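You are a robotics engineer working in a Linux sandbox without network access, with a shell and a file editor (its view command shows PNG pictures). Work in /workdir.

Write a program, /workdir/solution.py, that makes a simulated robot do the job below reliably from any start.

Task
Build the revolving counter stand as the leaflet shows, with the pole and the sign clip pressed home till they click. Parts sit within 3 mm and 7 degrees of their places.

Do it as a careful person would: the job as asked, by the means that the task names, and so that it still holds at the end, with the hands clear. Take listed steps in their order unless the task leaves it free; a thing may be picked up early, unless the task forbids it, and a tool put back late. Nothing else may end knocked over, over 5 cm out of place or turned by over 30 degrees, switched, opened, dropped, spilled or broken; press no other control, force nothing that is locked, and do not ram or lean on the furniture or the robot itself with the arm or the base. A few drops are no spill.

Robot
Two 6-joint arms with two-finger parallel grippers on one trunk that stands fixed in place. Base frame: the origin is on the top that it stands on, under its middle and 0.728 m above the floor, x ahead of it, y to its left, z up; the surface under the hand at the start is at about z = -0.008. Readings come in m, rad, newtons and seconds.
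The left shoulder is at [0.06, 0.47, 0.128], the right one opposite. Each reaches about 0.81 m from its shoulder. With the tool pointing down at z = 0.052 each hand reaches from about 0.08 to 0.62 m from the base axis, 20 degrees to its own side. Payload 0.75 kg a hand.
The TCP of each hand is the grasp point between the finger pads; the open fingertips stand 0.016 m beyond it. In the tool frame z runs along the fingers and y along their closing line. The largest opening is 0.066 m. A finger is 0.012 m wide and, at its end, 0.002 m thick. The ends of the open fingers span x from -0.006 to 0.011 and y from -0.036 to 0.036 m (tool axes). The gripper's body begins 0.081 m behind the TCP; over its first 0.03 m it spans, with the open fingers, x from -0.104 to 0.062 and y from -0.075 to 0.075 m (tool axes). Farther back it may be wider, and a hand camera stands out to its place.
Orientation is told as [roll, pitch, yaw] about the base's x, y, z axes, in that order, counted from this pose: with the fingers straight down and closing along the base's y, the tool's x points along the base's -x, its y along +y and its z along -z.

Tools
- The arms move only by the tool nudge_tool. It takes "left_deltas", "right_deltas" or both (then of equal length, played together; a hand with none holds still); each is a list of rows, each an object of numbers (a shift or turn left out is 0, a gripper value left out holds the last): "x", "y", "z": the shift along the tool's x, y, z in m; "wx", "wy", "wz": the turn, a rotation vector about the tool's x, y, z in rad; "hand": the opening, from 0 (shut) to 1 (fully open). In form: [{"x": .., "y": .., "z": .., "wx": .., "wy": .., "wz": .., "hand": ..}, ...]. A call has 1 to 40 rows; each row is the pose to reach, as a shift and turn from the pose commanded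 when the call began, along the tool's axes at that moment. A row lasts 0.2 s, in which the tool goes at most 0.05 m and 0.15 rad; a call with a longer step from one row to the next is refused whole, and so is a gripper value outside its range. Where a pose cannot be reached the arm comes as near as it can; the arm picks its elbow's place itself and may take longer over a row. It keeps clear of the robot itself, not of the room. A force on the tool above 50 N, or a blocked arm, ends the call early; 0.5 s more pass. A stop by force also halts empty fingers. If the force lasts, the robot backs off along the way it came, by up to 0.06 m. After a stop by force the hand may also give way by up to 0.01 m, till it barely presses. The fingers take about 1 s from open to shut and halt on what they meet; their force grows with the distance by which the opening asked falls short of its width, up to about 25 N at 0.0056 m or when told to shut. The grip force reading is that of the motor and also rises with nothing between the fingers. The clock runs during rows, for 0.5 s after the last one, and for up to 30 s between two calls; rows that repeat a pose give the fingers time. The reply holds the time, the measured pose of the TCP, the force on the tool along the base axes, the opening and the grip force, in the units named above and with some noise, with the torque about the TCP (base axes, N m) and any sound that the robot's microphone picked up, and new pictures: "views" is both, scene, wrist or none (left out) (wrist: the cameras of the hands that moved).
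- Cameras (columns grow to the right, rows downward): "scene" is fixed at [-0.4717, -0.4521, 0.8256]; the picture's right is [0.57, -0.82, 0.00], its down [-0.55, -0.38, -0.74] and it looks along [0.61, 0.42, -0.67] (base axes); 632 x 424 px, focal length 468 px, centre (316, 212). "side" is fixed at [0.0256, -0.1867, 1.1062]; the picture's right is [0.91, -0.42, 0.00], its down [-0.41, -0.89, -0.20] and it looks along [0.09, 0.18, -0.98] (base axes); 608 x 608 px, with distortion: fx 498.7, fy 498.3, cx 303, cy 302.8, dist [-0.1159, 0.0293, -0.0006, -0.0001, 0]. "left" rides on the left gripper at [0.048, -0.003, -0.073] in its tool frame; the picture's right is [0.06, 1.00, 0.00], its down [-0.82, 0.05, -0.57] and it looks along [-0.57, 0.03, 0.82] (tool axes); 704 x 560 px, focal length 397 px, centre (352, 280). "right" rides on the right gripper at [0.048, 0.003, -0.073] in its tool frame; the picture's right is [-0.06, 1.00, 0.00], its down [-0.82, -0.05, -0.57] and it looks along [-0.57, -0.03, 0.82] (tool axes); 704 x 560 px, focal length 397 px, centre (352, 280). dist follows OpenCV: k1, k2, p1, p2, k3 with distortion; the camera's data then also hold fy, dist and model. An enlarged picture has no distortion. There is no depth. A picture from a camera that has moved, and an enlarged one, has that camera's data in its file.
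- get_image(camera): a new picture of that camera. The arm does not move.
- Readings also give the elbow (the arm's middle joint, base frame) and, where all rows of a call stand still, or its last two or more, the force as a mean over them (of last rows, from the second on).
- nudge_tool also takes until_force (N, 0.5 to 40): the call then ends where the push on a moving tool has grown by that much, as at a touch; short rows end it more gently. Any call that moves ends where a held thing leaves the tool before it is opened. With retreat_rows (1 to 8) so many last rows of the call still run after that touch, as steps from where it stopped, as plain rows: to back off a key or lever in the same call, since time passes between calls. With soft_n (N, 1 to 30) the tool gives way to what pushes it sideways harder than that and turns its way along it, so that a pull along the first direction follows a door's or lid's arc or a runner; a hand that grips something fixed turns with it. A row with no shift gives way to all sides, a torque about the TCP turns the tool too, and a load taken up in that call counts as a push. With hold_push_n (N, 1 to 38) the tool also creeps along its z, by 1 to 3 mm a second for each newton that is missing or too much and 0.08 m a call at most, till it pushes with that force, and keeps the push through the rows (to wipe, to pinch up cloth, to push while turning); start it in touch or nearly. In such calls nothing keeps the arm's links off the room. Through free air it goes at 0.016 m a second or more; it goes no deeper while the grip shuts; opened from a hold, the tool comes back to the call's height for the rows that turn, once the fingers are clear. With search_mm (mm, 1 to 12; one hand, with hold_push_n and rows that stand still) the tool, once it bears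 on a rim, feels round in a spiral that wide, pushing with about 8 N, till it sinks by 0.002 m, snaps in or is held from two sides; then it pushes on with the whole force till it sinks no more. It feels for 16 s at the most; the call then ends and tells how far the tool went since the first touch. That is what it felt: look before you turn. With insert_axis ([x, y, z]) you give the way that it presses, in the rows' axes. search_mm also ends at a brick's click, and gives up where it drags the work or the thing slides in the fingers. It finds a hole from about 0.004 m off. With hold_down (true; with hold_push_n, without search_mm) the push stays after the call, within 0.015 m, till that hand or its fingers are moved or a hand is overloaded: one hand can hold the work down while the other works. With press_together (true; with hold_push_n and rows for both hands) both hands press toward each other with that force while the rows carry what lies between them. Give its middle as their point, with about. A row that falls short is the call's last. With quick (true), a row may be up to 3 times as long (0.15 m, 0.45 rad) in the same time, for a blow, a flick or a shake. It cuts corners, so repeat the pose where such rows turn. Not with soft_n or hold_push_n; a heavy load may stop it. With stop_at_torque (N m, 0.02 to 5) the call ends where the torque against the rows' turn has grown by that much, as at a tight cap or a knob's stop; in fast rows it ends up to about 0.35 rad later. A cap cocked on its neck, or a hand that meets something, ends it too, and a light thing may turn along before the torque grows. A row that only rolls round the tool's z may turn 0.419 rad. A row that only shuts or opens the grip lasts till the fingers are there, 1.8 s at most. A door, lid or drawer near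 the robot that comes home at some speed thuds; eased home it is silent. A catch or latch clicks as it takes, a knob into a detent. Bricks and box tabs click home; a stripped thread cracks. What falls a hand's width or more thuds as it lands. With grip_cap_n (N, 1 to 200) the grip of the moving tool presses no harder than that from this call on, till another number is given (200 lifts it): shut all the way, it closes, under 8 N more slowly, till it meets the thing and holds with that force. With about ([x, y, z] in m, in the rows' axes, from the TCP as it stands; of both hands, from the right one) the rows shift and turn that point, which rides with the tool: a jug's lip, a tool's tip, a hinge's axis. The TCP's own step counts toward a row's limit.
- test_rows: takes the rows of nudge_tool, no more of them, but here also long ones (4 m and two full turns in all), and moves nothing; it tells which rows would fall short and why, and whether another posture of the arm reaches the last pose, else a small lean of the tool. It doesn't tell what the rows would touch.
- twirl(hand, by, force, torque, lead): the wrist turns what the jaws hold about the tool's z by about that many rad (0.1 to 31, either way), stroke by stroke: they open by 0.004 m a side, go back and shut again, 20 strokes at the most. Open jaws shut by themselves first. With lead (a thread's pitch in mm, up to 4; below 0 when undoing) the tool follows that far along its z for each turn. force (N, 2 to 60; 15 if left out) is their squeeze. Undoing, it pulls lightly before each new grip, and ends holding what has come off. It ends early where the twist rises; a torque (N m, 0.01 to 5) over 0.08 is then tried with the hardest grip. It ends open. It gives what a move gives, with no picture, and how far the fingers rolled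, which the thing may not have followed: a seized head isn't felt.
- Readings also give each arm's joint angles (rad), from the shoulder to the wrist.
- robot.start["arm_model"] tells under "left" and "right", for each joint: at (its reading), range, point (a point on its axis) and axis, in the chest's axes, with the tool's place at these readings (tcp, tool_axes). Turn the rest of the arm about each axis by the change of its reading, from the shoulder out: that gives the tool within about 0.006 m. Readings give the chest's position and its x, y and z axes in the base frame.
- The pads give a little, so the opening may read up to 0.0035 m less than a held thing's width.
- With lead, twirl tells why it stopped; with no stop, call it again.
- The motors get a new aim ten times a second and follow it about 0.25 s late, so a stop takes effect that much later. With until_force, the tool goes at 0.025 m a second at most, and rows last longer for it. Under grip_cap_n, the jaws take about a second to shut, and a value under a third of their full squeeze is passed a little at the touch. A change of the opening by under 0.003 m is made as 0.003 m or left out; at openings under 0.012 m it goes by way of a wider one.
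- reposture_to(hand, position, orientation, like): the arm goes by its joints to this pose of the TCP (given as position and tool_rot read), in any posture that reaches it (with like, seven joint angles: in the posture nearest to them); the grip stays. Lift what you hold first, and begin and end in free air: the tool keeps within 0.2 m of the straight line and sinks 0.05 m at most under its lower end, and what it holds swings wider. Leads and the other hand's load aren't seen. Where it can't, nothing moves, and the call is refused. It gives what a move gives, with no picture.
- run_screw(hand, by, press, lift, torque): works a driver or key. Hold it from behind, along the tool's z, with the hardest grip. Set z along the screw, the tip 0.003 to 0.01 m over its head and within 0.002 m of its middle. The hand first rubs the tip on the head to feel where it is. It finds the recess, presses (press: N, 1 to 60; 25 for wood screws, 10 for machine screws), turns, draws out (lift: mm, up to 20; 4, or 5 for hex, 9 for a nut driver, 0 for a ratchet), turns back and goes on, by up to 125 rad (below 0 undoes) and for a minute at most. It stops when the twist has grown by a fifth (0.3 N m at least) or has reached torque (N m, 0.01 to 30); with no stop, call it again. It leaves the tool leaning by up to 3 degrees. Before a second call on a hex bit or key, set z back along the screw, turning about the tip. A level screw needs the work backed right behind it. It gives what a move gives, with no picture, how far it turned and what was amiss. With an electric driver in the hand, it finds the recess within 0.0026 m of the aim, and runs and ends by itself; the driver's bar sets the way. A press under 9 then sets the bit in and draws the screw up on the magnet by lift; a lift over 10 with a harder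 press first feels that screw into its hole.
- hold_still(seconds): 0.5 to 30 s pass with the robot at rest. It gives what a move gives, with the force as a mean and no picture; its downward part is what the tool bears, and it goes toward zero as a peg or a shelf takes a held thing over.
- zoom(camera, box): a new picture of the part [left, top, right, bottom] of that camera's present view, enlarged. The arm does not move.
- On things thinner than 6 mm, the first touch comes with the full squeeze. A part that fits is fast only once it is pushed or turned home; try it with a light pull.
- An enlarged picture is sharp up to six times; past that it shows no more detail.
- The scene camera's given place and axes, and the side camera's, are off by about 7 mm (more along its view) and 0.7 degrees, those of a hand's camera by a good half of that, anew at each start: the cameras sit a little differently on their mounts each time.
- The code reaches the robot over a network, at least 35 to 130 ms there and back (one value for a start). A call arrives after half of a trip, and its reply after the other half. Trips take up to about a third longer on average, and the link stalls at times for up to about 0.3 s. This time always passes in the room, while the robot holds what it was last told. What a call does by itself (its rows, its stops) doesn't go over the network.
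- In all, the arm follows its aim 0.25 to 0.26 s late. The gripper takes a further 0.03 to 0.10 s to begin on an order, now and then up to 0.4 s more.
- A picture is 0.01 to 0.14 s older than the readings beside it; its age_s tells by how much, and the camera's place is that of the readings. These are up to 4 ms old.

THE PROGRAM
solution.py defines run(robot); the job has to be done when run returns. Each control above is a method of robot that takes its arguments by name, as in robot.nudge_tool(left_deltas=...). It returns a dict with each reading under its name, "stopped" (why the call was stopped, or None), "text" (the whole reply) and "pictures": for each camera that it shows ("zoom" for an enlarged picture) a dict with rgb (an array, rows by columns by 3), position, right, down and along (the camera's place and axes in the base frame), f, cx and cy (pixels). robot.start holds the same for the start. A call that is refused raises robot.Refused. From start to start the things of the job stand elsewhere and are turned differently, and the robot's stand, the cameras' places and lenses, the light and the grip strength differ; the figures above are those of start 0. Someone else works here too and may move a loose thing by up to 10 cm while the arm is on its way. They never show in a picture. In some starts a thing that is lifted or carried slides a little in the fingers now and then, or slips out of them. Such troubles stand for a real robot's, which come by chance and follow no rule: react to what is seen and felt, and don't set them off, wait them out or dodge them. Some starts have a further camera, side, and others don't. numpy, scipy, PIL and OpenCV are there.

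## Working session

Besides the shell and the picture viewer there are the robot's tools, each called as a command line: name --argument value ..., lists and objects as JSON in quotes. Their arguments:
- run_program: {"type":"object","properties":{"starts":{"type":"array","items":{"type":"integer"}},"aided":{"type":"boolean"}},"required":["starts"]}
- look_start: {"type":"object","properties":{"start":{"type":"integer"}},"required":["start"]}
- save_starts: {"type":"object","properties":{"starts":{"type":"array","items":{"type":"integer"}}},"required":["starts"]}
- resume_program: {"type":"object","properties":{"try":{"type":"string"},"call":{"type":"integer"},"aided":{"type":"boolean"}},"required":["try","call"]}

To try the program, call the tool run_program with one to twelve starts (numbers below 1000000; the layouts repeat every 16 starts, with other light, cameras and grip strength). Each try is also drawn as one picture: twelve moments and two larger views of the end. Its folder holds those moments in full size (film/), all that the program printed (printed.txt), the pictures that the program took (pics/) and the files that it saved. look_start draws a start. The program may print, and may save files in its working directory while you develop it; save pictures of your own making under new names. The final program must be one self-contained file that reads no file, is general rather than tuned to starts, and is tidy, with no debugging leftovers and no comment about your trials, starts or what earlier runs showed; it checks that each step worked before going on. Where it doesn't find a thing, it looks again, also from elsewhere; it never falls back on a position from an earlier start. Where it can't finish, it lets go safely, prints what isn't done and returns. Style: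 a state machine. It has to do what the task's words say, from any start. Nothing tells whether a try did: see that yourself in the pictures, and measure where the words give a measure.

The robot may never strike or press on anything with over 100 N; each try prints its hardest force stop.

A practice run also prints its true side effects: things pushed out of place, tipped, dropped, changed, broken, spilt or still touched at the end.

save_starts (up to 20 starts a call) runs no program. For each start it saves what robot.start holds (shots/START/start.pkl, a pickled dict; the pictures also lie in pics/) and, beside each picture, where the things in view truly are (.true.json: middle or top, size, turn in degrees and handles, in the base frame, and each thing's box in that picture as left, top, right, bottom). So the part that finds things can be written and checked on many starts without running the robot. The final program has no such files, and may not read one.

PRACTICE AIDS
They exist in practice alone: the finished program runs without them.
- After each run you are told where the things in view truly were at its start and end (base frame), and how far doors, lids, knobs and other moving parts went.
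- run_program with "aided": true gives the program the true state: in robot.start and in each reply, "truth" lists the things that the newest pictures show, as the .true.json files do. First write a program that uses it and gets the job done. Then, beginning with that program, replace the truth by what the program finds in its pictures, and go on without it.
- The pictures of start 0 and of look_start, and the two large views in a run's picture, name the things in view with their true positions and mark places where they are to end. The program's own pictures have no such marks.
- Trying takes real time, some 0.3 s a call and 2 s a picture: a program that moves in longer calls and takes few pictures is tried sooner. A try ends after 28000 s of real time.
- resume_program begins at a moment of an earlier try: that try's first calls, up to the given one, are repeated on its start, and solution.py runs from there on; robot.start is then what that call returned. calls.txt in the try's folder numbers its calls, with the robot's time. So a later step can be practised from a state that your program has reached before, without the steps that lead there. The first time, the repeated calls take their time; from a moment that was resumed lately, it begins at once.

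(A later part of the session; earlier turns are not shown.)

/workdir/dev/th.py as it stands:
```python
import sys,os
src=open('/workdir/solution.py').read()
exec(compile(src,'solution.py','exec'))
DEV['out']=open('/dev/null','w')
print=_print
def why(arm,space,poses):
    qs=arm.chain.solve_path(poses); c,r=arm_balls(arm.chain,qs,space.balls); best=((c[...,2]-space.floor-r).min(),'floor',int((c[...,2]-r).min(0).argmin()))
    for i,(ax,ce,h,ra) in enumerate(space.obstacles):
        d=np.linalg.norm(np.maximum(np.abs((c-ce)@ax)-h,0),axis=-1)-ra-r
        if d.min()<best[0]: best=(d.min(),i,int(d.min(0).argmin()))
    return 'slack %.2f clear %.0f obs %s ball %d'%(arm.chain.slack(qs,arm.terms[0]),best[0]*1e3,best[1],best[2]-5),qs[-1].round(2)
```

```bash
cd /workdir/dev; ls; wc -l src/*; cp -r src src_ctx9_0; ls ../runs | tail -30
```

```text
__pycache__
a1.py
a2.py
a3.py
a4.py
a5.py
a6.py
base0.py
build.py
c1.py
c2.py
cal2_tail.py
cal_left.pkl
debug.py
dims.py
e1.py
e10.py
e11.py
e12.py
e2.py
e3.py
e4.py
e5.py
e7.py
e8.py
e9.py
e_tmp.py
ed.py
end.py
f1.py
f2.py
f3.py
f4.py
f5.py
fault_tail.py
final.py
g1.py
g2.py
g3.py
h1.py
h2.py
h3.py
hk.py
hook_tail.py
k1.py
kin.py
lg.sh
m.png
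m2.png
mont.py
plan.py
rall.sh
replay.py
rp
rscan.sh
scan.py
sheet.py
sheet_scene.png
sheet_side.png
sing_tail.py
sl.py
sm.py
src
src_ctx4_0
src_ctx5_0
src_ctx6_0
src_ctx6_1
src_ctx7_0
src_ctx8_0
stock.py
stock2.py
stock3.py
t1.py
t2.py
t3.py
t4.py
t5.py
t6.py
t7.py
tail1.py
th.py
   109 src/s00_head.py
   128 src/s10_shape.py
   152 src/s20_parts.py
   203 src/s30_vision.py
    88 src/s40_chain.py
   136 src/s50_belief.py
   231 src/s55_arm.py
    81 src/s60_plan.py
   328 src/s65_scene.py
    75 src/s68_grips.py
   591 src/s70_job.py
  2122 total
025_start63
025_start64
025_start65
025_start66
025_start67
025_start68
026_start69
026_start70
026_start71
026_start72
026_start73
026_start74
026_start75
026_start76
026_start77
026_start78
026_start79
026_start80
027_start81
027_start82
027_start83
027_start84
027_start85
027_start86
028_start83
028_start86
028_start87
028_start88
028_start90
028_start91
```

```bash
cd /workdir/dev; cat debug.py; cat end.py
```

```text
# ================================================================ DEV LAYER
import pickle, time, traceback, sys
np.set_printoptions(precision=4, suppress=True, linewidth=220)
import os
DEV = dict(files={}, verbose=os.environ.get('V'), fits=[], seen=[], n=0, log=[], truth=None, out=None, calls=0, scene=None, sights=[], moves=[], t0=time.time())
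def say(*a):
    if DEV['out'] is None: DEV['out'] = open('log.txt', 'w')
    print('[%3d]' % DEV['calls'], *a, file=DEV['out'], flush=True)
def mm(v): return np.round(np.asarray(v) * 1e3, 1)
def dg(v): return np.round(np.degrees(v), 1)
class Spy:
    def __init__(self, robot): self.robot, self.start, self.Refused = robot, robot.start, robot.Refused
    def __getattr__(self, name):
        def call(**kw):
            r = getattr(self.robot, name)(**kw); DEV['calls'] += 1
            if r.get('truth'):
                DEV['truth'] = r['truth']; names = {e['name'] for e in r['truth']}
                DEV['seen'] = [e for e in DEV['seen'] if e['name'] not in names or (e['name'] == 'display hook' and min(np.linalg.norm(np.subtract(e['centre'], f['centre'])) for f in r['truth']) > 0.02)] + list(r['truth'])
            keep = dict(r)
            keep['pictures'] = {k: {**p, 'rgb': 'c%03d.png' % DEV['calls']} for k, p in r.get('pictures', {}).items()}
            for k, p in r.get('pictures', {}).items():
                DEV['files'][id(p['rgb'])] = 'c%03d.png' % DEV['calls']
                if not DEV.get('replay'): cv2.imwrite('c%03d.png' % DEV['calls'], p['rgb'][..., ::-1])
            DEV['log'].append((name, kw, keep))
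            if r.get('heard'): say('HEARD', r['heard'])
            if 'out of reach' in r['text']: say('SHORT', [l[:200] for l in r['text'].splitlines() if 'out of reach' in l])
            if r.get('stopped'): say('STOPPED', r['stopped'])
            for line in r['text'].splitlines():
                if not line.startswith(('time', 'left', 'right', 'chest', 'heard', 'stopped', 'stops so')) and name == 'nudge_tool' and line.strip(): say('TEXT', line[:200])
            return r
        return call
def paint(view, shape, pose, scale, screens, im, col):
    t = Trace(view, shape, pose, scale, screens)
    for u in t.pixels: cv2.circle(im, (int(u[0] * 16), int(u[1] * 16)), 16, col, -1, cv2.LINE_AA, 4)
    return t
_locate = locate
def locate(view, shape, guess, scale, cov, screens=()):
    fit = _locate(view, shape, guess, scale, cov, screens); DEV['fit'] = (fit, guess, screens); DEV['view'] = view
    if not hasattr(view, 'png'): view.png = DEV['files'].get(id(view.rgb))
    if not hasattr(view, 'im'):
        DEV['n'] += 1; view.im = view.rgb[..., ::-1].copy(); view.name = 'v%03d.jpg' % DEV['n']
    fit.shape, fit.screens, fit.view = shape, screens, view; DEV['fits'].append(fit)
    return fit
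def show(fit):
    view, shape, scale, screens = fit.view, fit.shape, fit.scale, fit.screens
    t = paint(view, shape, fit.pose, scale, screens, view.im, (0, 255, 255) if fit.share > 0.7 else (255, 255, 0) if fit.share > 0.5 else (255, 0, 255))
    if len(t.pixels): cv2.putText(view.im, '%.2f' % fit.share, tuple(int(v) for v in t.pixels.max(0)), 0, 0.45, (255, 255, 255), 1)
    cv2.imwrite(view.name, view.im, [cv2.IMWRITE_JPEG_QUALITY, 92])
_update = Belief.update
def update(self, node, camera, fit):
    s = self.surprise(node, camera, fit); ref = camera.parent or DEV['scene'].table; before = DEV.get('before', {}).get(camera.name, inv(ref.pose) @ node.pose)
    _update(self, node, camera, fit); after = inv(ref.pose) @ node.pose; e = gap(after, before)
    line = ('  ', fit.view.name[:4], camera.name[0], (node.kind.name if node.kind else 'fingers').ljust(12), 'share %.2f n %3d surprise %.1f' % (fit.share, fit.count, s), 'moved', mm(e[:3]), dg(e[3:]), 'off', versus(node) if node.kind else '')
    if 'trial' in DEV: DEV['trial'].append((fit, line))
    else: show(fit); say(*line)
Belief.update = update
_absorb = Scene.absorb
def absorb(self, cam, view, thing, least):
    m, good = _absorb(self, cam, view, thing, least); fit = DEV['fit'][0]
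    if not good and m is not None: DEV['trial'].append((fit, ('  ', view.name[:4], cam.name[0], thing.kind.name, 'REJECTED share %.2f merit %.2f n %d/%d' % (fit.share, m, fit.count, fit.unhidden))))
    return m, good
Scene.absorb = absorb
_save, _restore = Belief.save, Belief.restore
def save(self):
    r = _save(self)
    if 'trial' in DEV: DEV['trials'].append((r, DEV['trial'])); DEV['trial'] = []
    return r
def restore(self, r): DEV['restored'] = r; _restore(self, r)
Belief.save, Belief.restore = save, restore
_sight = Scene.sight
def sight(self, views, thing, *a, **k):
    DEV.update(fits=[], trial=[], trials=[], before={c.name: inv(c.parent.pose) @ thing.pose for c, _ in views}); ok = _sight(self, views, thing, *a, **k); T = DEV['trials'][1:]; del DEV['trial'], DEV['before']
    sh = [np.mean([f.share for f, _ in t]) if t else 0 for _, t in T]
    i = next(i for i, (r, _) in enumerate(T) if r is DEV['restored']) if ok else int(np.argmax(sh))
    for fit, line in T[i][1]: show(fit); say(*line)
    if (i or not ok) and T[i][1]: say('      ', 'TRIAL' if ok else 'NOT SEEN', thing.kind.name, i, 'of', len(T), np.round(sh[:3], 2), 'max %.2f' % max(sh))
    return ok
Scene.sight = sight
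_overlap = Scene.overlap
def overlap(self, view, kind, fit, *a):
    o = _overlap(self, view, kind, fit, *a); DEV.get('verbose') and say('   v%03d' % DEV['n'], 'candidate', kind.name, 'share %.2f overlap %.2f' % (fit.share, o), 'px', view.project(fit.pose[:3, 3]).round()); return o
Scene.overlap = overlap
_patches = Scene.patches
def patches(self, arm, view):
    r = _patches(self, arm, view); o = (view.rgb[..., ::-1] * 0.35).astype(np.uint8); o[r[2]] = (0, 90, 0)
    for k, c in ((DARK, (120, 0, 0)), (WOOD, (0, 110, 160)), (WHITE, (255, 255, 255)), (RED, (0, 0, 255)), (YELLOW, (0, 255, 255))): o[(r[3][..., k] > 0.3) & r[0]] = c
    o[~r[1]] //= 2
    if not hasattr(view, 'im'): DEV['n'] += 1; view.im = view.rgb[..., ::-1].copy(); view.name = 'v%03d.jpg' % DEV['n']
    cv2.imwrite('p' + view.name[1:], o); return r
Scene.patches = patches
_settle = Arm.settle
def settle(self, goal, point, tolerance, *a, **k):
    c = DEV['calls']; m0 = self.miss(goal, point); r = _settle(self, goal, point, tolerance, *a, **k); m = self.miss(goal, point)
    say('   settle', DEV['calls'] - c, 'from', mm(m0[:3]), 'to', mm(m[:3]), dg(m[3:])); return r
Arm.settle = settle
_learn = Arm.learn
def learn(self, way, before):
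    DEV['moves'].append((self.side, way.copy(), before, self.motors, self.command, self.chain.weight_torque(self.motors), self.lag(self.motors, way))); _learn(self, way, before)
Arm.learn = learn
def freeze(job, path):
    names = {id(v): k for k, v in globals().items() if isinstance(v, Kind) or (isinstance(v, type) and v.__module__ == __name__)}
    names.update({id(v): 'M:' + k.name for k, v in METHODS.items()})
    class Pk(pickle.Pickler):
        def persistent_id(s, o):
            if isinstance(o, Spy) or o is job.link.start or (isinstance(o, np.ndarray) and o.size > 200000): return 'none'
            return names.get(id(o))
    with open(path, 'wb') as f: Pk(f, 2).dump(job)
def thaw(path):
    class Un(pickle.Unpickler):
        def persistent_load(s, k): return None if k == 'none' else next(v for q, v in METHODS.items() if q.name == k[2:]) if k[:2] == 'M:' else globals()[k]
    return Un(open(path, 'rb')).load()
def traced(name):
    f = getattr(Job, name)
    def g(self, *a, **k):
        DEV['job'] = self; say('==', name, self.part.kind.name if self.part else '')
        if name in ('approach', 'carry', 'recover', 'turn_hub', 'finish'): freeze(self, 'job%03d.pkl' % DEV['calls'])
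        return f(self, *a, **k)
    setattr(Job, name, g)
for name in 'choose_hand change_grip set_down turn_hub straighten_hook approach grasp lift carry enter lower press release check finish recover find put_back give_up'.split():
    if hasattr(Job, name): traced(name)
_nudge = Arm.nudge
def nudge(self, goal, point, tolerance, push=0.0, free=True):
    m0 = self.miss(goal, point); _nudge(self, goal, point, tolerance, push, free); m = self.miss(goal, point)
    if not free: say('   nudge', push or '', 'to', mm(m[:3]), dg(m[3:]), 'h', mm(DEV['job'].height()), 'F', self.force.round())
Arm.nudge = nudge
_fingers = Arm.fingers
def fingers(self, opening): _fingers(self, opening); say('   fingers', mm(opening), '->', mm(self.opening))
Arm.fingers = fingers
_glide = Arm.glide
def glide(self, goal, *a, **k): _glide(self, goal, *a, **k); m = self.miss(goal, FINGERTIP); say('   glide miss', mm(m[:3]), dg(m[3:]), 'F', self.force)
Arm.glide = glide
_init = Scene.__init__
def init(self, robot): DEV['scene'] = self; _init(self, robot)
Scene.__init__ = init
def report():
    sc = DEV['scene']
    say('scale %.4f +- %.4f table' % (sc.belief.scale, np.sqrt(sc.belief.cov[0, 0])), mm(sc.table.pose[2, 3]))
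    for a in sc.arms: say(a.side, 'offsets', dg(a.terms[0]), 'flex', mm(a.terms[1]), 'learned', mm(a.learned[1]), mm(a.learned[2]))
    for t in sc.things: say(t.kind.name.ljust(12), mm(t.pose[:3, 3]), 'yaw', dg(heading(t.pose[:3, 0])), 'tilt', dg(t.pose[:2, 2]), 'off', versus(t))
    for ax, c, h, r in sc.leaflet:
        foot = c - ax @ (h * [1, 0, 1]); e = [e for e in DEV['seen'] if e['name'] == 'leaflet']
        if e:
            e = e[0]; n = flat(e['yaw'] * DEG + np.pi / 2); t = e['centre'] - n * e['size'][1] / 2
            say('leaflet off', mm([(foot - t) @ n, (foot - t) @ np.cross(EZ, n)]), 'dyaw', dg(heading(ax[:, 0]) - heading(n)), 'dwidth', mm(2 * h[1] - 0.02 - e['size'][0]))
NAMES = {'foot': ('cast stand foot', 25, 0), 'bearing ring': ('bearing ring', 6, 0), 'hub': ('hook hub', 13, 0), 'hook': ('display hook', 1.6, 42.3), 'sign card': ('sign card', 32.9, 0),
         'pole': ('stand pole', 125, 0), 'sign clip': ('sign clip', 18.6, 0), "pole's block": ('stand pole', 130, 0)}
def versus(t):
    name, z, x = NAMES[t.kind.name]; c = apply(t.pose, np.array([x, 0, z]) * MM * t.belief.scale)
    d = [c - e['centre'] for e in DEV['seen'] if e['name'] == name]
    return mm(min(d, key=np.linalg.norm)) if d else None
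_print = print
def print(*a, **k):
    if 'file' in k: return _print(*a, **k)
    say('PRINT', *a); str(a[-1]) != 'x' and _print(('[%d] ' % DEV['calls'] + ' '.join(map(str, a)))[:130])
_run = run
def run(robot):
    try: _run(Spy(robot))
    except Exception: say(traceback.format_exc()); print(traceback.format_exc().splitlines()[-1][:150])
    report(); say('real %.0f s, cpu %.0f s' % (time.time() - DEV['t0'], time.process_time()))
    if not DEV.get('replay'): pickle.dump((robot.start, DEV['log'], DEV['moves']), open('rec.pkl', 'wb'))
"""end.py RUN..: last truth: card against clip, and the program's own estimate"""
exec(open('th.py').read())
import glob
for d in sorted(sum((glob.glob(f'/workdir/runs/{a}*') for a in sys.argv[1:]),[])):
    start,log,_=pickle.load(open(d+'/rec.pkl','rb')); T={}
    for n,k,r in log:
        for e in r.get('truth') or []: T[e['name']]=e
    try: job=thaw(sorted(glob.glob(d+'/job*.pkl'))[-1])
    except Exception as e: print(d,e); continue
    if len(job.fitted)<9: continue
    card=job.fitted[-1]; o=np.subtract(T['sign card']['centre'],T['sign clip']['centre']) if T else np.zeros(3); ax=card.parent.pose[:3,:3]
    print(d[-11:],'true',mm(o@ax)[:2],'est',mm(apply(card.local,EZ*0.033))[:2],'foot',mm(card.local[:2,3]))
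print(T['sign card'])
```

```bash
cd /workdir/dev; cat src/s00_head.py src/s20_parts.py src/s68_grips.py
```

```text
"""Build the revolving counter stand: pole, bearing ring, hub, four hooks, sign clip and sign card."""

from collections import namedtuple
from itertools import product

import cv2
import numpy as np
from scipy.spatial.transform import Rotation

MM = 0.001
DEG = np.pi / 180
EX, EY, EZ = np.eye(3)
TOOL_DOWN = np.diag([-1.0, 1.0, -1.0])


# ---------------------------------------------------------------- geometry

def unit(v):
    return v / (np.linalg.norm(v, axis=-1, keepdims=True) + 1e-12)


def rot(vector):
    return cv2.Rodrigues(np.asarray(vector, float))[0]


def rotvec(matrix):
    return Rotation.from_matrix(matrix).as_rotvec()


def frame(rotation=None, position=(0, 0, 0)):
    pose = np.eye(4)
    if rotation is not None:
        pose[:3, :3] = rotation
    pose[:3, 3] = position
    return pose


def upright(position, yaw=0.0):
    return frame(rot(EZ * yaw), position)


def inv(pose):
    return frame(pose[:3, :3].T, -pose[:3, :3].T @ pose[:3, 3])


def apply(pose, points):
    return np.asarray(points) @ pose[:3, :3].T + pose[:3, 3]


def shifted(pose, shift):
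    return frame(pose[:3, :3], pose[:3, 3] + shift)


def stepped(pose, step):
    """The pose shifted by step[:3] and turned about its own origin by step[3:], both in the parent's axes."""
    return frame(rot(step[3:6]) @ pose[:3, :3], pose[:3, 3] + step[:3])


def gap(pose, origin):
    """The step that takes origin to pose."""
    return np.r_[pose[:3, 3] - origin[:3, 3], rotvec(pose[:3, :3] @ origin[:3, :3].T)]


def wrap(angle, period=2 * np.pi):
    return (angle + period / 2) % period - period / 2


def heading(vector):
    return float(np.arctan2(vector[1], vector[0]))


def flat(angle):
    return np.array([np.cos(angle), np.sin(angle), 0.0])


def angle_between(a, b):
    return float(np.arctan2(np.linalg.norm(np.cross(a, b)), np.dot(a, b)))


def turn_onto(a, b):
    """The smallest rotation that takes direction a to direction b."""
    return rot(unit(np.cross(a, b)) * angle_between(a, b))


def tool_axes(azimuth, tilt):
    """Fingers closing level, pointing down and leaning by tilt toward the azimuth."""
    return rot(EZ * azimuth) @ rot(-EY * tilt) @ TOOL_DOWN


def spread(shift, turn):
    """A covariance of a step from its standard deviations in millimetres and degrees."""
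    return np.diag(np.r_[np.ones(3) * shift * MM, np.ones(3) * turn * DEG] ** 2)


def turned_spread(cov, rotation):
    both = np.kron(np.eye(2), rotation)
    return both @ cov @ both.T


def carried_spread(cov, offset):
    """The covariance of the step at an offset from the point that it is given for."""
    lever = np.eye(6)
    lever[:3, 3:] = np.cross(np.eye(3), offset).T
    return lever @ cov @ lever.T


def gauge(axes, shift, turn):
    """The matrix that measures a step in units of tolerances, given in millimetres and degrees along the axes."""
    return np.kron(np.eye(2), axes.T) / np.r_[np.ones(3) * shift * MM, np.ones(3) * turn * DEG][:, None]


# ---------------------------------------------------------------- the parts, in millimetres at nominal size

UP, DOWN, OUT, IN = (0, 1), (0, -1), (1, 0), (-1, 0)
BOSS_TOP, SPIGOT, SHOULDER, POLE_TOP = 50.0, 32.0, 170.0, 250.0
RING_HEIGHT, HUB_HEIGHT, POCKET, TANG = 12.0, 26.0, 21.2, 17.8
CLIP_BORE, SLOT_FLOOR, CLIP_TOP = 16.0, 22.4, 37.2
CARD_HEIGHT, STRIPE = 66.0, 58.0


def foot_shape():
    shape = Shape()
    shape.circle(85, 11, (0.2, 1), OUT, 2, DARK, 72)
    shape.circle(85, 0, DOWN, OUT, 0, DARK, 72)
    shape.prism((0, 0, 0), (0, 0, 11), 85)
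    shape.circle(8.6, BOSS_TOP, UP, IN, 0, PLAIN, 48)
    shape.circle(17.2, BOSS_TOP, UP, OUT, 1.2, PLAIN, 36, 0.6)
    shape.circle(17.3, 28, OUT, (0.3, 1), 0, PLAIN, 36, 0.4)
    shape.rod((0, 0, 28), (0, 0, BOSS_TOP), 17.2, PLAIN)
    return shape


def pole_shape():
    shape = Shape()
    shape.rod((0, 0, 2.5), (0, 0, SPIGOT), 8, METAL)
    shape.rod((0, 0, SPIGOT), (0, 0, SHOULDER), 10, PLAIN, 5, 0.5)
    shape.rod((0, 0, SHOULDER), (0, 0, POLE_TOP - 2.5), 7, PLAIN, 3, 0.7)
    shape.circle(8, 2.2, (1, -0.8), OUT, 0, METAL, 36)
    shape.circle(10, SPIGOT, DOWN, OUT, 0, METAL, 36, 0.5)
    shape.circle(10, SHOULDER, UP, OUT, 0, PLAIN, 36)
    shape.circle(5.2, POLE_TOP, UP, (1, 0.6), 0, PLAIN, 36)
    return shape


def ring_shape():
    shape = Shape()
    shape.circle(16, RING_HEIGHT, UP, OUT, 0, WHITE)
    shape.circle(16, 0, DOWN, OUT, 0, WHITE)
    shape.circle(7.45, RING_HEIGHT, UP, IN, 0, WHITE, 24)
    shape.rod((0, 0, 0), (0, 0, RING_HEIGHT), 16, WHITE)
    return shape


def hub_shape():
    shape, pocket = Shape(), Shape()
    shape.circle(7.45, HUB_HEIGHT, UP, IN, 0, RED, 24)
    shape.prism((0, 0, 0), (0, 0, HUB_HEIGHT), 15)
    pocket.box((12, -10.4, 0), (28.5, 10.4, HUB_HEIGHT), 0.75, RED, skip=[(0, -1)])
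    pocket.mouth((16.8, -7.43), (25.55, 7.43), HUB_HEIGHT, 0.75, RED)
    for k in range(4):
        shape.join(pocket, upright((0, 0, 0), k * np.pi / 2))
    return shape


def hook_shape():
    shape, cap = Shape(), Shape()
    bend, tip = np.array([79, 0, 9.4]), np.array([90.2, 0, 19.4])
    shape.box((-7.05, -9, 0), (7.05, 9, 18), 1.5, DARK)
    shape.box((-3.95, -6.95, -TANG), (3.95, 6.95, 0), 0.9, DARK, skip=[(2, 1)])
    shape.rod((8, 0, 9.4), bend - 2 * EX, 2.22, WHITE, 3)
    shape.rod(bend + 2 * unit(tip - bend), tip, 2.22, WHITE, 1.5)
    cap.circle(2.22, 0, UP, OUT, 0, WHITE, 12)
    return shape.join(cap, frame(turn_onto(EZ, tip - bend), tip * MM))


def clip_shape():
    shape = Shape()
    shape.circle(12.42, 20.3, UP, OUT, 1.5, RED)
    shape.circle(12.42, 0, DOWN, OUT, 0, RED)
    shape.circle(8.3, 0, DOWN, (-1, -1), 0, RED)
    shape.rod((0, 0, 0), (0, 0, 20.3), 12.42, RED)
    shape.box((-22, -5.5, 19.6), (22, 5.5, CLIP_TOP), 0.8, RED, skip=[(2, 1)])
    shape.solids.pop()
    shape.block((-22, -5.5, 19.6), (22, 5.5, SLOT_FLOOR), 0.45)
    for low, high in ((1.52, 5.5), (-5.5, -1.52)):
        cheek = Shape()
        cheek.box((-22, low, SLOT_FLOOR), (22, high, CLIP_TOP), 0.8, RED, skip=[(2, -1)])
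        cheek.samples = cheek.samples[(np.abs(cheek.samples[:, 5]) < 0.5) | (np.abs(cheek.samples[:, 1]) < 3.5 * MM)]
        shape.join(cheek)
    return shape


def card_shape():
    shape = Shape()
    shape.box((-55, -1.26, 0), (55, 1.26, CARD_HEIGHT), 0.1, YELLOW, 3)
    shape.samples[shape.samples[:, 2] > STRIPE * MM, 14] = PLAIN
    for side in (-1, 1):
        shape.edge((-53, side * 1.26, STRIPE), (53, side * 1.26, STRIPE), EY * side, EY * side, 0, PLAIN, 3)
        for z, face in ((0, -EZ), (CARD_HEIGHT, EZ)):
            shape.edge((side * 55, -0.6, z), (side * 55, 0.6, z), EX * side, face, 0, YELLOW, 0.4, 0.7)
    return shape


def block_shape():
    shape = Shape()
    shape.box((-24, -24, 0), (24, 24, 35), 0.8, WOOD)
    return shape


def finger_shape(opening):
    """The edges of both fingers that the hand's own camera sees against the room, and the fingers' bulk."""
    shape = Shape()
    for side in (-1, 1):
        inner = opening / MM / 2 + 0.15

        def corner(near, outer, back):
            return np.array([8.38 + 0.205 * back if near else -1.52 - 0.352 * back,
                             side * (inner + (1.84 + 0.425 * back if outer else 0.095 * back)), 16 - back])

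        faces = np.array([[0, -side, -0.095], [0, side, 0.425], [1, 0, 0.205], [-1, 0, 0.352], [0, 0, 1]])
        inward, outward, near, far, _ = unit(faces)
        shape.edge(corner(1, 1, 0.5), corner(1, 1, 30), near, outward, 0, DARK, 1)
        shape.edge(corner(0, 0, 0.5), corner(0, 0, 40), far, inward, 0, DARK, 1.5)
        shape.edge(corner(0, 0, 0), corner(1, 0, 0), EZ, inward, 0, DARK, 0.7)
        shape.screens.append((faces, (np.sum(faces * [corner(0, 0, 0), corner(0, 1, 0), corner(1, 0, 0),
                                                      corner(0, 0, 0), corner(0, 0, 0)], 1) + 0.8) * MM))
        carrier = Shape()
        carrier.block((-25, min(side * (inner + 9), side * (inner + 75)), -90),
                      (19, max(side * (inner + 9), side * (inner + 75)), -38))
        carrier.block((-104, min(0, side * 75), -200), (62, max(0, side * 75), -84))
        shape.screens += carrier.solids
    return shape


class Kind:
    """What is known of one sort of thing.

    paint, mark: the colour to look for, and the point in the middle of that colour
    period: the turn about its z after which it looks the same, 0 for any turn
    bulk: rounded boxes that enclose it, as (centre, half sizes, radius)
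    """

    def __init__(self, name, shape, paint, mark, period, bulk):
        self.name, self.shape, self.paint, self.mark, self.period = name, shape, paint, np.array(mark) * MM, period
        self.bulk = [(np.array(centre) * MM, np.array(half) * MM, radius * MM) for centre, half, radius in bulk]
        self.size = np.linalg.norm(np.ptp(shape.samples[:, :3], axis=0))


FOOT = Kind("foot", foot_shape(), DARK, (0, 0, 18), 0,
            [((0, 0, 0), (72, 30, 0), 14), ((0, 0, 0), (30, 72, 0), 14), ((0, 0, 0), (55, 55, 0), 14),
             ((0, 0, 12), (25, 25, 0), 14), ((0, 0, 30), (0, 0, 8), 19)])
POLE = Kind("pole", pole_shape(), PLAIN, (0, 0, 125), 0, [((0, 0, 125), (0, 0, 116), 10)])
RING = Kind("bearing ring", ring_shape(), WHITE, (0, 0, 9), 0, [((0, 0, 6), (9, 9, 0), 7)])
HUB = Kind("hub", hub_shape(), RED, (0, 0, 18), np.pi / 2,
           [((0, 0, 13), (25, 7, 9), 4), ((0, 0, 13), (7, 25, 9), 4)])
HOOK = Kind("hook", hook_shape(), WHITE, (49, 0, 10), 2 * np.pi,
            [((0, 0, 0), (3, 5, 14), 4), ((43, 0, 9.4), (36, 0, 0), 3), ((85, 0, 15), (3, 0, 3), 4)])
CLIP = Kind("sign clip", clip_shape(), RED, (0, 0, 24), np.pi,
            [((0, 0, 10), (5, 5, 3), 8), ((0, 0, 28), (18, 1, 5), 5)])
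CARD = Kind("sign card", card_shape(), YELLOW, (0, 0, 36), np.pi, [((0, 0, 33), (53, 0, 31), 2.5)])
BLOCK = Kind("pole's block", block_shape(), WOOD, (0, 0, 27), np.pi / 2, [((0, 0, 17), (23, 23, 17), 2)])


# ---------------------------------------------------------------- how each part is held and where it goes

FINGERTIP = np.array([3.4, 0, 16]) * MM

Grip = namedtuple("Grip", "pose pivot width opening cost")


class Hold(namedtuple("Hold", "point bite width gap azimuth tilts cost", defaults=(0,))):
    """A family of grips; lengths in millimetres at nominal size, angles in degrees.

    point, bite: the point of the part that is gripped, and how far the fingertips reach past it
    width, gap: the width that is gripped, and the room that the open fingers leave on each side
    azimuth, tilts: the fingers' lean in the part's frame, best tilt first
    """


class Method:
    """How a part is handled; lengths in millimetres at nominal size, angles in degrees.

    holds: the ways to grip it
    hover: where the hand first looks at the part from, as a shift in the tool's axes
    base, seat: the kind that takes the part, and the part's place on it
    tip, travel: the point that goes in first, and its way from the mouth to the seat
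    shift, turn: how exactly the part has to be lined up over the mouth, in its own axes
    probe: the steps in which the mouth is felt for
    play: how far the part may lie from its seat once it is let go, as a shift and a turn
    """

    def __init__(self, holds, base, seat, travel, shift, turn, probe, play, hover=(0, 0, -45), tip=(0, 0, 0),
                 clicks=False):
        self.hover, self.seat, self.tip, self.probe = np.array([hover, seat, tip, (*probe, 0)]) * MM
        self.holds, self.base, self.travel, self.clicks = holds, base, travel * MM, clicks
        self.shift, self.turn, self.play = np.array(shift), np.array(turn), spread(*play)

    def grips(self, scale):
        """Each grip, up to the part's symmetry, with the tool's pose in the part's frame."""
        for hold in self.holds:
            pivot, width = FINGERTIP - EZ * hold.bite * MM, hold.width * MM * scale
            for rank, tilt in enumerate(hold.tilts):
                axes = tool_axes(hold.azimuth * DEG, tilt * DEG)
                yield Grip(frame(axes, np.array(hold.point) * MM * scale - axes @ pivot), pivot, width,
                           min(width + 2 * hold.gap * MM, FULL_OPENING), hold.cost + 0.5 * rank)


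METHODS = {
    POLE: Method([Hold((0, 0, SHOULDER + 11), bite=6, width=14, gap=20, azimuth=0, tilts=(3, 10, 18, 26))],
                 base=FOOT, seat=(0, 0, BOSS_TOP - SPIGOT), travel=SPIGOT, hover=(45, 0, -35), clicks=True,
                 shift=(0.7, 0.7, 2), turn=(0.8, 0.8, 10), probe=(1.8, 1.8), play=((0.3, 0.3, 0.7), (0.3, 0.3, 0))),
    RING: Method([Hold((0, 0, 8), bite=4.5, width=32, gap=9, azimuth=0, tilts=(22, 12, 32, 2, 40, -10, -22))],
                 base=POLE, seat=(0, 0, SHOULDER), travel=POLE_TOP - SHOULDER,
                 shift=(0.8, 0.8, 2), turn=(1, 1, 10), probe=(1.5, 1.5), play=((0.3, 0.3, 1), (0.7, 0.7, 0))),
    HUB: Method([Hold((-21.5, 0, 16), bite=6, width=20.8, gap=8, azimuth=0, tilts=(22, 30, 14, 38)),
                 Hold((-25.5, 0, 19.5), bite=6, width=20.8, gap=8, azimuth=0, tilts=(6, -4, -14, -22), cost=3)],
                base=POLE, seat=(0, 0, SHOULDER + RING_HEIGHT), travel=POLE_TOP - SHOULDER - RING_HEIGHT,
                hover=(0, 0, -50),
                shift=(0.8, 0.8, 2), turn=(0.7, 0.7, 5), probe=(1.5, 1.5), play=((0.3, 0.3, 1), (0.7, 0.7, 3))),
    HOOK: Method([Hold((0.5, 0, 10), bite=5, width=18, gap=7, azimuth=180, tilts=(32, 40, 48, 24, 55, 17, 10))],
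                 base=HUB, seat=(POCKET, 0, HUB_HEIGHT), travel=TANG, tip=(0, 0, -TANG),
                 shift=(0.5, 0.5, 1.2), turn=(1, 1, 1.2), probe=(0.8, 0.8), play=((0.3, 0.3, 1), (1.5, 1.5, 1))),
    CLIP: Method([Hold((0, 0, 31), bite=5, width=11, gap=9, azimuth=0, tilts=(40, 48, 32, 55, 24, 60, 12, 0, -15)),
                  Hold((0, 0, 29), bite=5, width=44, gap=9, azimuth=90, tilts=(25, 40, 10, 52, -10), cost=8)],
                 base=POLE, seat=(0, 0, POLE_TOP - CLIP_BORE), travel=CLIP_BORE, clicks=True,
                 shift=(0.8, 0.8, 2), turn=(0.8, 0.8, 2), probe=(1.6, 1.6), play=((0.3, 0.3, 1), (0.7, 0.7, 2))),
    CARD: Method([Hold((-40, 0, 35), bite=8, width=2.5, gap=12, azimuth=0, tilts=(55, 48, 62, 40, 30))],
                 base=CLIP, seat=(0, 0, SLOT_FLOOR), travel=CLIP_TOP - SLOT_FLOOR,
                 shift=(0.6, 0.35, 1.2), turn=(1, 1, 0.6), probe=(0, 0.7), play=((2, 0.3, 1), (2, 0.7, 0.7))),
}
RIGHT_HANDED = (HOOK, CLIP, CARD)


def symmetries(kind):
    period = kind.period or 15 * DEG
    return np.arange(0, 2 * np.pi - 0.01, period)
```

```bash
cd /workdir/dev; sed -n 1,330p src/s70_job.py
```

```text
# ---------------------------------------------------------------- the job

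COUNTS = {FOOT: 1, HUB: 1, RING: 1, HOOK: 4, CLIP: 1, CARD: 1, BLOCK: 1}
STEPS = (POLE, RING, HUB, HOOK, HOOK, HOOK, HOOK, CLIP, CARD)
OVERVIEWS = ((0.21, 75, 0, -14), (0.27, 80, 0, 0), (0.29, 55, -55, 0), (0.30, 60, 85, 0), (0.33, 75, 0, 16))
FURTHER_VIEWS = ((0.23, 95, 0, -24), (0.23, 45, 0, -24), (0.34, 90, -40, -8), (0.36, 62, 0, -14), (0.26, 30, 40, -5),
                 (0.36, 75, 60, -10), (0.40, 72, -70, 0))
ROUGH = gauge(np.eye(3), 1.2, 1.5)
PUSH_RADIUS = 75.0
PATIENCE = 10
DETOUR = 9.0


def cheapest(options):
    return min(options, key=lambda option: option[0])


class Job:
    """The state machine: each state is a method that does one thing, checks it and returns the next state."""

    def __init__(self, robot):
        self.link = Link(robot)
        self.scene, self.random = Scene(self.link), np.random.default_rng(2)
        self.fitted, self.views, self.tried, self.setbacks, self.searches = [], [], [], 0, 0
        self.arm = self.part = self.method = self.grip = self.base = self.berth = None
        self.origin = self.clear = self.offset = self.cameras = self.unchecked = self.pushed = None

    def run(self):
        state = self.rise
        while state:
            try:
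                state = state()
            except (Setback, np.linalg.LinAlgError) as setback:
                print("Setback:", setback)
                self.setbacks += 1
                state = (self.recover if self.setbacks < PATIENCE else
                         self.give_up if self.setbacks < PATIENCE + 3 else None)
        undone = [kind.name for kind in STEPS[len(self.fitted):]]
        print("Not fitted: " + ", ".join(undone) if undone else "The stand is built.")

    @property
    def scale(self):
        return self.scene.belief.scale

    # moving about

    def go(self, arm, tool, opening=None):
        space = self.scene.space(arm, max(arm.opening, opening or 0))
        arm.travel(space.route(arm.posture, arm.reach([tool])[0], self.random), opening)

    def overview(self, arm, radius, bearing, swing, tilt):
        """A tool pose high over the table; the angles count in degrees toward the robot's middle."""
        inward = -np.sign(arm.chain.shoulder[1]) * DEG
        position = arm.chain.shoulder * [1, 1, 0] + radius * flat(bearing * inward) + EZ * (UNSEEN_HEIGHT + 0.055)
        return frame(tool_axes((bearing + swing) * inward, tilt * DEG), position)

    def park(self, arm):
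        tool = self.overview(arm, 0.2, 50, 0, 0)
        if np.abs(gap(tool, arm.pose) * [4, 4, 4, 1, 1, 1]).max() > 0.15:
            self.go(arm, tool, None if arm.held else FULL_OPENING)

    def hovering(self, tool):
        """Where the hand looks from before it goes to a grip, and where it withdraws to."""
        return shifted(tool, tool[:3, :3] @ self.method.hover + EZ * 0.012)

    # planning

    def awkwardness(self, arm, space, poses, margin=0.0):
        """A cost of going through tool poses; endless where one is out of reach or too near to something."""
        postures = arm.chain.solve_path(poses)
        slack = arm.chain.slack(postures, arm.terms[0])
        clearance = space.clearance(postures).min() - margin if slack > 0.02 else -1
        if clearance < 0:
            return np.inf
        return 0.3 * (postures[0][3] ** 2 + postures[0][5] ** 2) + 0.25 / slack + 0.01 / (clearance + 0.003)

    def detour(self):
        """What it costs to set the part down on the way and grip it anew."""
        return DETOUR if self.part.kind in (RING, HUB, CLIP) else np.inf

    def grips(self, arm):
        """All grips on the part, cheapest first, with what it costs to put it in so or else to set it down between."""
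        options = []
        for grip in self.method.grips(self.scale):
            placing = min(self.choose_seat(arm, inv(grip.pose), grip.opening)[0], self.detour())
            for turn in symmetries(self.part.kind):
                pose = upright((0, 0, 0), turn) @ grip.pose
                failures = sum(np.allclose(pose[:3, :3], other.pose[:3, :3], atol=0.1) for other in self.tried)
                options.append((grip.cost + failures + placing, grip._replace(pose=pose)))
        return sorted(options, key=lambda option: option[0])

    def choose_grip(self, arm, grips, pose):
        """The cost and the least awkward of the grips on the part at a pose."""
        skip, best = self.part.lineage() + (self.fitted if self.part.parent is self.base else []), (np.inf, None)
        for cost, grip in grips:
            if cost < best[0]:
                tool, space = pose @ grip.pose, self.scene.space(arm, grip.opening, skip, 0.015)
                cost += self.awkwardness(arm, space, [self.hovering(tool), tool], -0.0015 * self.setbacks)
                best = cheapest([best, (cost, grip)])
        return best

    def choose_spot(self):
        """The cost and the berth of a free spot on the table from which the held part can be gripped anew."""
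        scene, arm, part = self.scene, self.arm, self.part
        space, spots = scene.space(arm, self.grip.opening, sink=0.025), []
        for _, (lie, wobble) in product(range(500), RESTS[part.kind][part.kind in HOLDERS:]):
            x, y, yaw = self.random.uniform([0.02, -0.3, -np.pi], [0.34, 0.3, np.pi])
            pose = scene.table.pose @ upright((x, y, 0), yaw) @ frame(lie[:3, :3], lie[:3, 3] * self.scale)
            tool = pose @ inv(part.local)
            cost = self.awkwardness(arm, space, [shifted(tool, EZ * 0.04), tool, self.hovering(tool)], 0.01)
            if cost < np.inf:
                spots.append((cost, pose, wobble))
        grips = [(each, self.grips(each)) for each in scene.arms]
        options = [(cost + min(self.choose_grip(*choice, pose)[0] for choice in grips),
                    scene.resting(pose, part.kind, wobble)) for cost, pose, wobble in spots[:60]]
        return cheapest(options + [(np.inf, None)])

    def facing(self, arm):
        """The heading from the stand to an arm."""
        return heading(arm.chain.shoulder - self.base.pose[:3, 3])

    def hooks(self):
        return [thing for thing in self.fitted if thing.kind is HOOK]

    def free_pockets(self):
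        taken = [heading(hook.local[:3, 0]) for hook in self.hooks()]
        return [turn for turn in symmetries(HUB) if all(abs(wrap(turn - other)) > 0.7 for other in taken)]

    def hub_turn(self):
        """The least turn of the hub that makes a free pocket face the arm; forward where that is as good."""
        yaw = heading(self.base.pose[:3, 0])
        return min((wrap(self.facing(self.arm) - yaw - turn) for turn in self.free_pockets()),
                   key=lambda angle: abs(angle - 0.5))

    def choose_seat(self, arm, local, opening):
        """The cost and berth of the best seat for the part, held so; hub and clip are lined up for what follows."""
        scene, kind, base = self.scene, self.part.kind, self.base.pose
        turns = self.free_pockets() if kind is HOOK else symmetries(kind)
        if kind in (HUB, CLIP):
            line = self.facing(scene.arms[1])
            if kind is CLIP:
                line += wrap(heading(scene.of(HUB)[0].pose[:3, 0]) - line, HUB.period)
            turns = turns + line - heading(base[:3, 0])
        space, options = scene.space(arm, opening, self.base.lineage() + self.fitted + [self.part]), []
        slack = self.method.play / 9 + spread(0, (0, 0, 3 if kind is HUB else 0))
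        for turn in turns:
            seat = upright((0, 0, 0), turn) @ upright(self.method.seat * self.scale)
            tool = base @ seat @ inv(local)
            path = [shifted(tool, EZ * (self.travel() + 0.03)), tool, self.hovering(tool)]
            options.append((self.awkwardness(arm, space, path), Berth(self.base, seat, self.method.play, slack)))
        return cheapest(options)

    def pushing(self, hook, tilt):
        """Tool poses in which the shut fingers come down behind a fitted hook, push the hub round by it and rise."""
        angle, start, radius = self.hub_turn(), heading(hook.pose[:3, 0]), PUSH_RADIUS * MM * self.scale
        behind, axes = np.sign(angle) / radius, tool_axes(self.facing(self.arm) + np.pi, tilt)
        bearings = np.linspace(start - 0.024 * behind, start + angle - 0.01 * behind, 3 + int(abs(angle) / 0.11))
        path = [(bearings[0], 0.06)] + [(bearing, 0) for bearing in bearings]
        path += [(bearings[-1] - 0.008 * behind, back) for back in (0.003, 0.02, 0.04, 0.06)]
        centre = apply(self.base.pose, EZ * HUB_HEIGHT * MM * self.scale) - axes @ FINGERTIP
        return [frame(axes, centre + radius * flat(bearing) - back * axes[:, 2]) for bearing, back in path]

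    def stand_by(self):
        """Bring the free hand to where its camera sees the held part and its seat from the side."""
        arm, target = self.scene.other(self.arm), self.mouth() + EZ * 0.015
        coming = self.arm.reach([self.aim(0)[0], self.hovering(self.aim(0)[0])], self.arm.posture)
        space, options = self.scene.space(arm, FULL_OPENING, coming=coming), []
        for bearing in np.arange(0, 360, 12) * DEG:
            aside = abs(flat(bearing) @ self.arm.pose[:3, 1])
            for slope, distance in product(np.array([20, 35, 50]) * DEG, (0.21, 0.26, 0.32) if aside > 0.55 else ()):
                axes = tool_axes(bearing, 65 * DEG - slope)
                eye = target - distance * (flat(bearing) * np.cos(slope) - EZ * np.sin(slope))
                tool = frame(axes, eye - axes @ arm.camera.local[:3, 3])
                options.append((self.awkwardness(arm, space, [tool], 0.03) + 8 * distance + slope - 2 * aside, tool))
        cost, tool = cheapest(options)
        self.cameras = [self.arm.camera]
        if cost < np.inf:
            self.go(arm, tool, FULL_OPENING)
            self.cameras.append(arm.camera)

    # the held part and its seat

    def tip(self):
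        """Where the part's leading point is."""
        return apply(self.part.pose, self.method.tip * self.scale)

    def travel(self):
        return self.method.travel * self.scale

    def place(self):
        """The pose in which the part is to be let go."""
        return self.berth.parent.pose @ self.berth.local

    def mouth(self):
        """Where the part's leading point enters its base."""
        return apply(self.place(), self.method.tip * self.scale + EZ * self.travel())

    def height(self):
        """How high the part's leading point stands over its place."""
        return (self.tip() - apply(self.place(), self.method.tip * self.scale)) @ self.berth.parent.pose[:3, 2]

    def aim(self, height):
        """The tool pose that holds the part so high over its place, the part's tip on the tool, and the tolerances."""
        place = shifted(self.place(), self.berth.parent.pose[:3, 2] * height)
        return (place @ upright(self.offset) @ inv(self.part.local),
                apply(self.part.local, self.method.tip * self.scale),
                gauge(place[:3, :3], self.method.shift, self.method.turn))

    def hold(self):
        """Take the part to ride with the tool, squared and centred by the fingers."""
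        arm, part, pivot = self.arm, self.part, self.grip.pivot
        local = inv(arm.pose) @ part.pose
        normal = local[:3, :3] @ self.grip.pose[:3, 1]
        if part.kind.period == 0:
            normal = unit(EY - local[:3, 2] * local[1, 2])
        local = frame(turn_onto(normal, EY), pivot) @ shifted(local, -pivot)
        local[1, 3] -= apply(local @ self.grip.pose, pivot)[1]
        lever, free = local[:3, 3] - pivot, np.diag([1, 0, 1, 0, 1, 0])
        doubt = free @ carried_spread(self.scene.belief.doubt(part, arm), -lever) @ free
        part.attach(arm, local, carried_spread(doubt + spread((0.7, 0.2, 0.7), (0.4, 0.6, 0.5)), lever),
                    carried_spread(spread((1, 0.1, 1), (0.3, 2, 0.3)), lever))
        arm.held = part

    def sight_part(self, views):
        """Look for the held part, also as it would lie had it slid or turned between the fingers."""
        part, pivot = self.part, self.grip.pivot
        if part.kind is CARD and len(views) == 1:
            return self.scene.sight(views, part, stirs=(0,), least=0.4)
        if part.kind is POLE:
            slides, turns = [part.local[:3, 2] * slide for slide in range(14, -72, -14)], (0,)
        else:
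            ways = [rot(EY * k * np.pi / 3) @ EZ for k in range(6)]
            lengths, turns = (15, 30) if part.kind is CARD else (15,), (0, 24, -24, 48, -48)
            slides = [np.zeros(3)] + [way * length for length in lengths for way in ways]
        poses = [frame(rot(EY * turn * DEG), pivot + slide * MM) @ shifted(part.local, -pivot)
                 for slide, turn in product(slides, turns)]
        return self.scene.sight(views, part, elsewhere=poses)

    def holding(self):
        return self.arm.opening > 0.25 * self.grip.width

    def mind_part(self):
        name, camera = self.part.kind.name, self.arm.camera
        if not self.holding():
            raise Setback(f"the {name} has left the fingers")
        if not self.sight_part([(camera, camera.picture())]):
            raise Setback(f"the {name} is not seen in the hand")

    def close_ups(self):
        return [(camera, camera.picture(self.mouth())) for camera in self.cameras]

    def sight_stand(self, views, stirs=(0, 1, 3)):
        """Sight what of the stand is near the mouth, from the top down; tells whether any of it was seen."""
        near = [thing for thing in self.fitted[::-1] if thing.kind is not HOOK
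                and np.linalg.norm(apply(thing.pose, thing.kind.mark) - self.mouth()) < 0.09]
        seen = False
        for thing in near if self.base in near else near + [self.base]:
            seen |= self.scene.sight(views, thing, (0,) if seen else stirs, 0.5 if thing is self.base else 0.65)
        return seen

    def watch(self):
        """Look at the held part and at its base together, with each camera that stands by."""
        part, base = self.part, self.base
        part.loosen(0.1)
        for node in base.lineage():
            node.loosen(0.15)
        views = self.close_ups()
        if not (self.sight_stand(views)
                or self.sight_stand([(camera, camera.picture()) for camera in self.cameras], (1, 3, 8))):
            base.lineage()[-1].lost = True
            raise Setback(f"the {base.kind.name} is not where it was")
        if not (self.holding() and self.sight_part(views)):
            self.mind_part()

    def probe(self, attempt, height):
        """Line the part up at a height over its place; later attempts lie on a widening spiral."""
        self.offset = self.method.probe * np.sqrt(max(attempt - 1, 0)) * flat(1.6 + 2.4 * attempt + self.setbacks)
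        self.arm.settle(*self.aim(height))

    def descend(self, height):
        """Lower the part in small steps that press lightly at most; tells whether it got down to the height."""
        stalls = 0
        while self.height() > height and stalls < 3:
            before = self.height()
            self.arm.nudge(*self.aim(max(before - 0.004, height - 0.0015)), push=2.5 * stalls, free=False)
            stalls = stalls + 1 if before - self.height() < 0.0012 else 0
        return self.height() <= height

    def look_at_part(self):
        """Look at the part from near by, before it is gripped."""
        part = self.part
        if part not in self.scene.look(self.arm.camera, part.lineage()[::-1]):
            part.lost = True
            raise Setback(f"the {part.kind.name} is not where it was")

    # the states: looking over the table

    def rise(self):
        for arm in self.scene.arms:
            raised = arm.posture
            while arm.chain.pose(raised)[2, 3] < UNSEEN_HEIGHT + 0.055:
                raised[1] -= 0.02
            arm.travel([raised])
        self.views = [(arm, view) for arm in self.scene.arms[::-1] for view in OVERVIEWS]
        return self.scan

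    def scan(self):
        scene = self.scene
        arm, view = self.views.pop(0)
        self.park(scene.other(arm))
        self.go(arm, self.overview(arm, *view), FULL_OPENING)
        scene.take_stock(arm.camera, COUNTS)
        if scene.leaflet and not self.missing():
            self.views = []
        return self.choose

    def missing(self):
        """A kind of thing that is not found, if any; after a step's first search only that step's needs count."""
        needed = (FOOT,) + (STEPS[:len(self.fitted) + 1] if self.searches > 1 else STEPS)
        return next((kind for kind in needed if len(self.scene.of(kind)) < needed.count(kind)), None)

    def find(self):
        scene, kind = self.scene, self.missing()
        self.searches += 1
        if self.searches > PATIENCE:
            print(f"The {kind.name} is not to be found.")
            return self.give_up
        arms = scene.arms[::-1] if kind in RIGHT_HANDED else scene.arms
```

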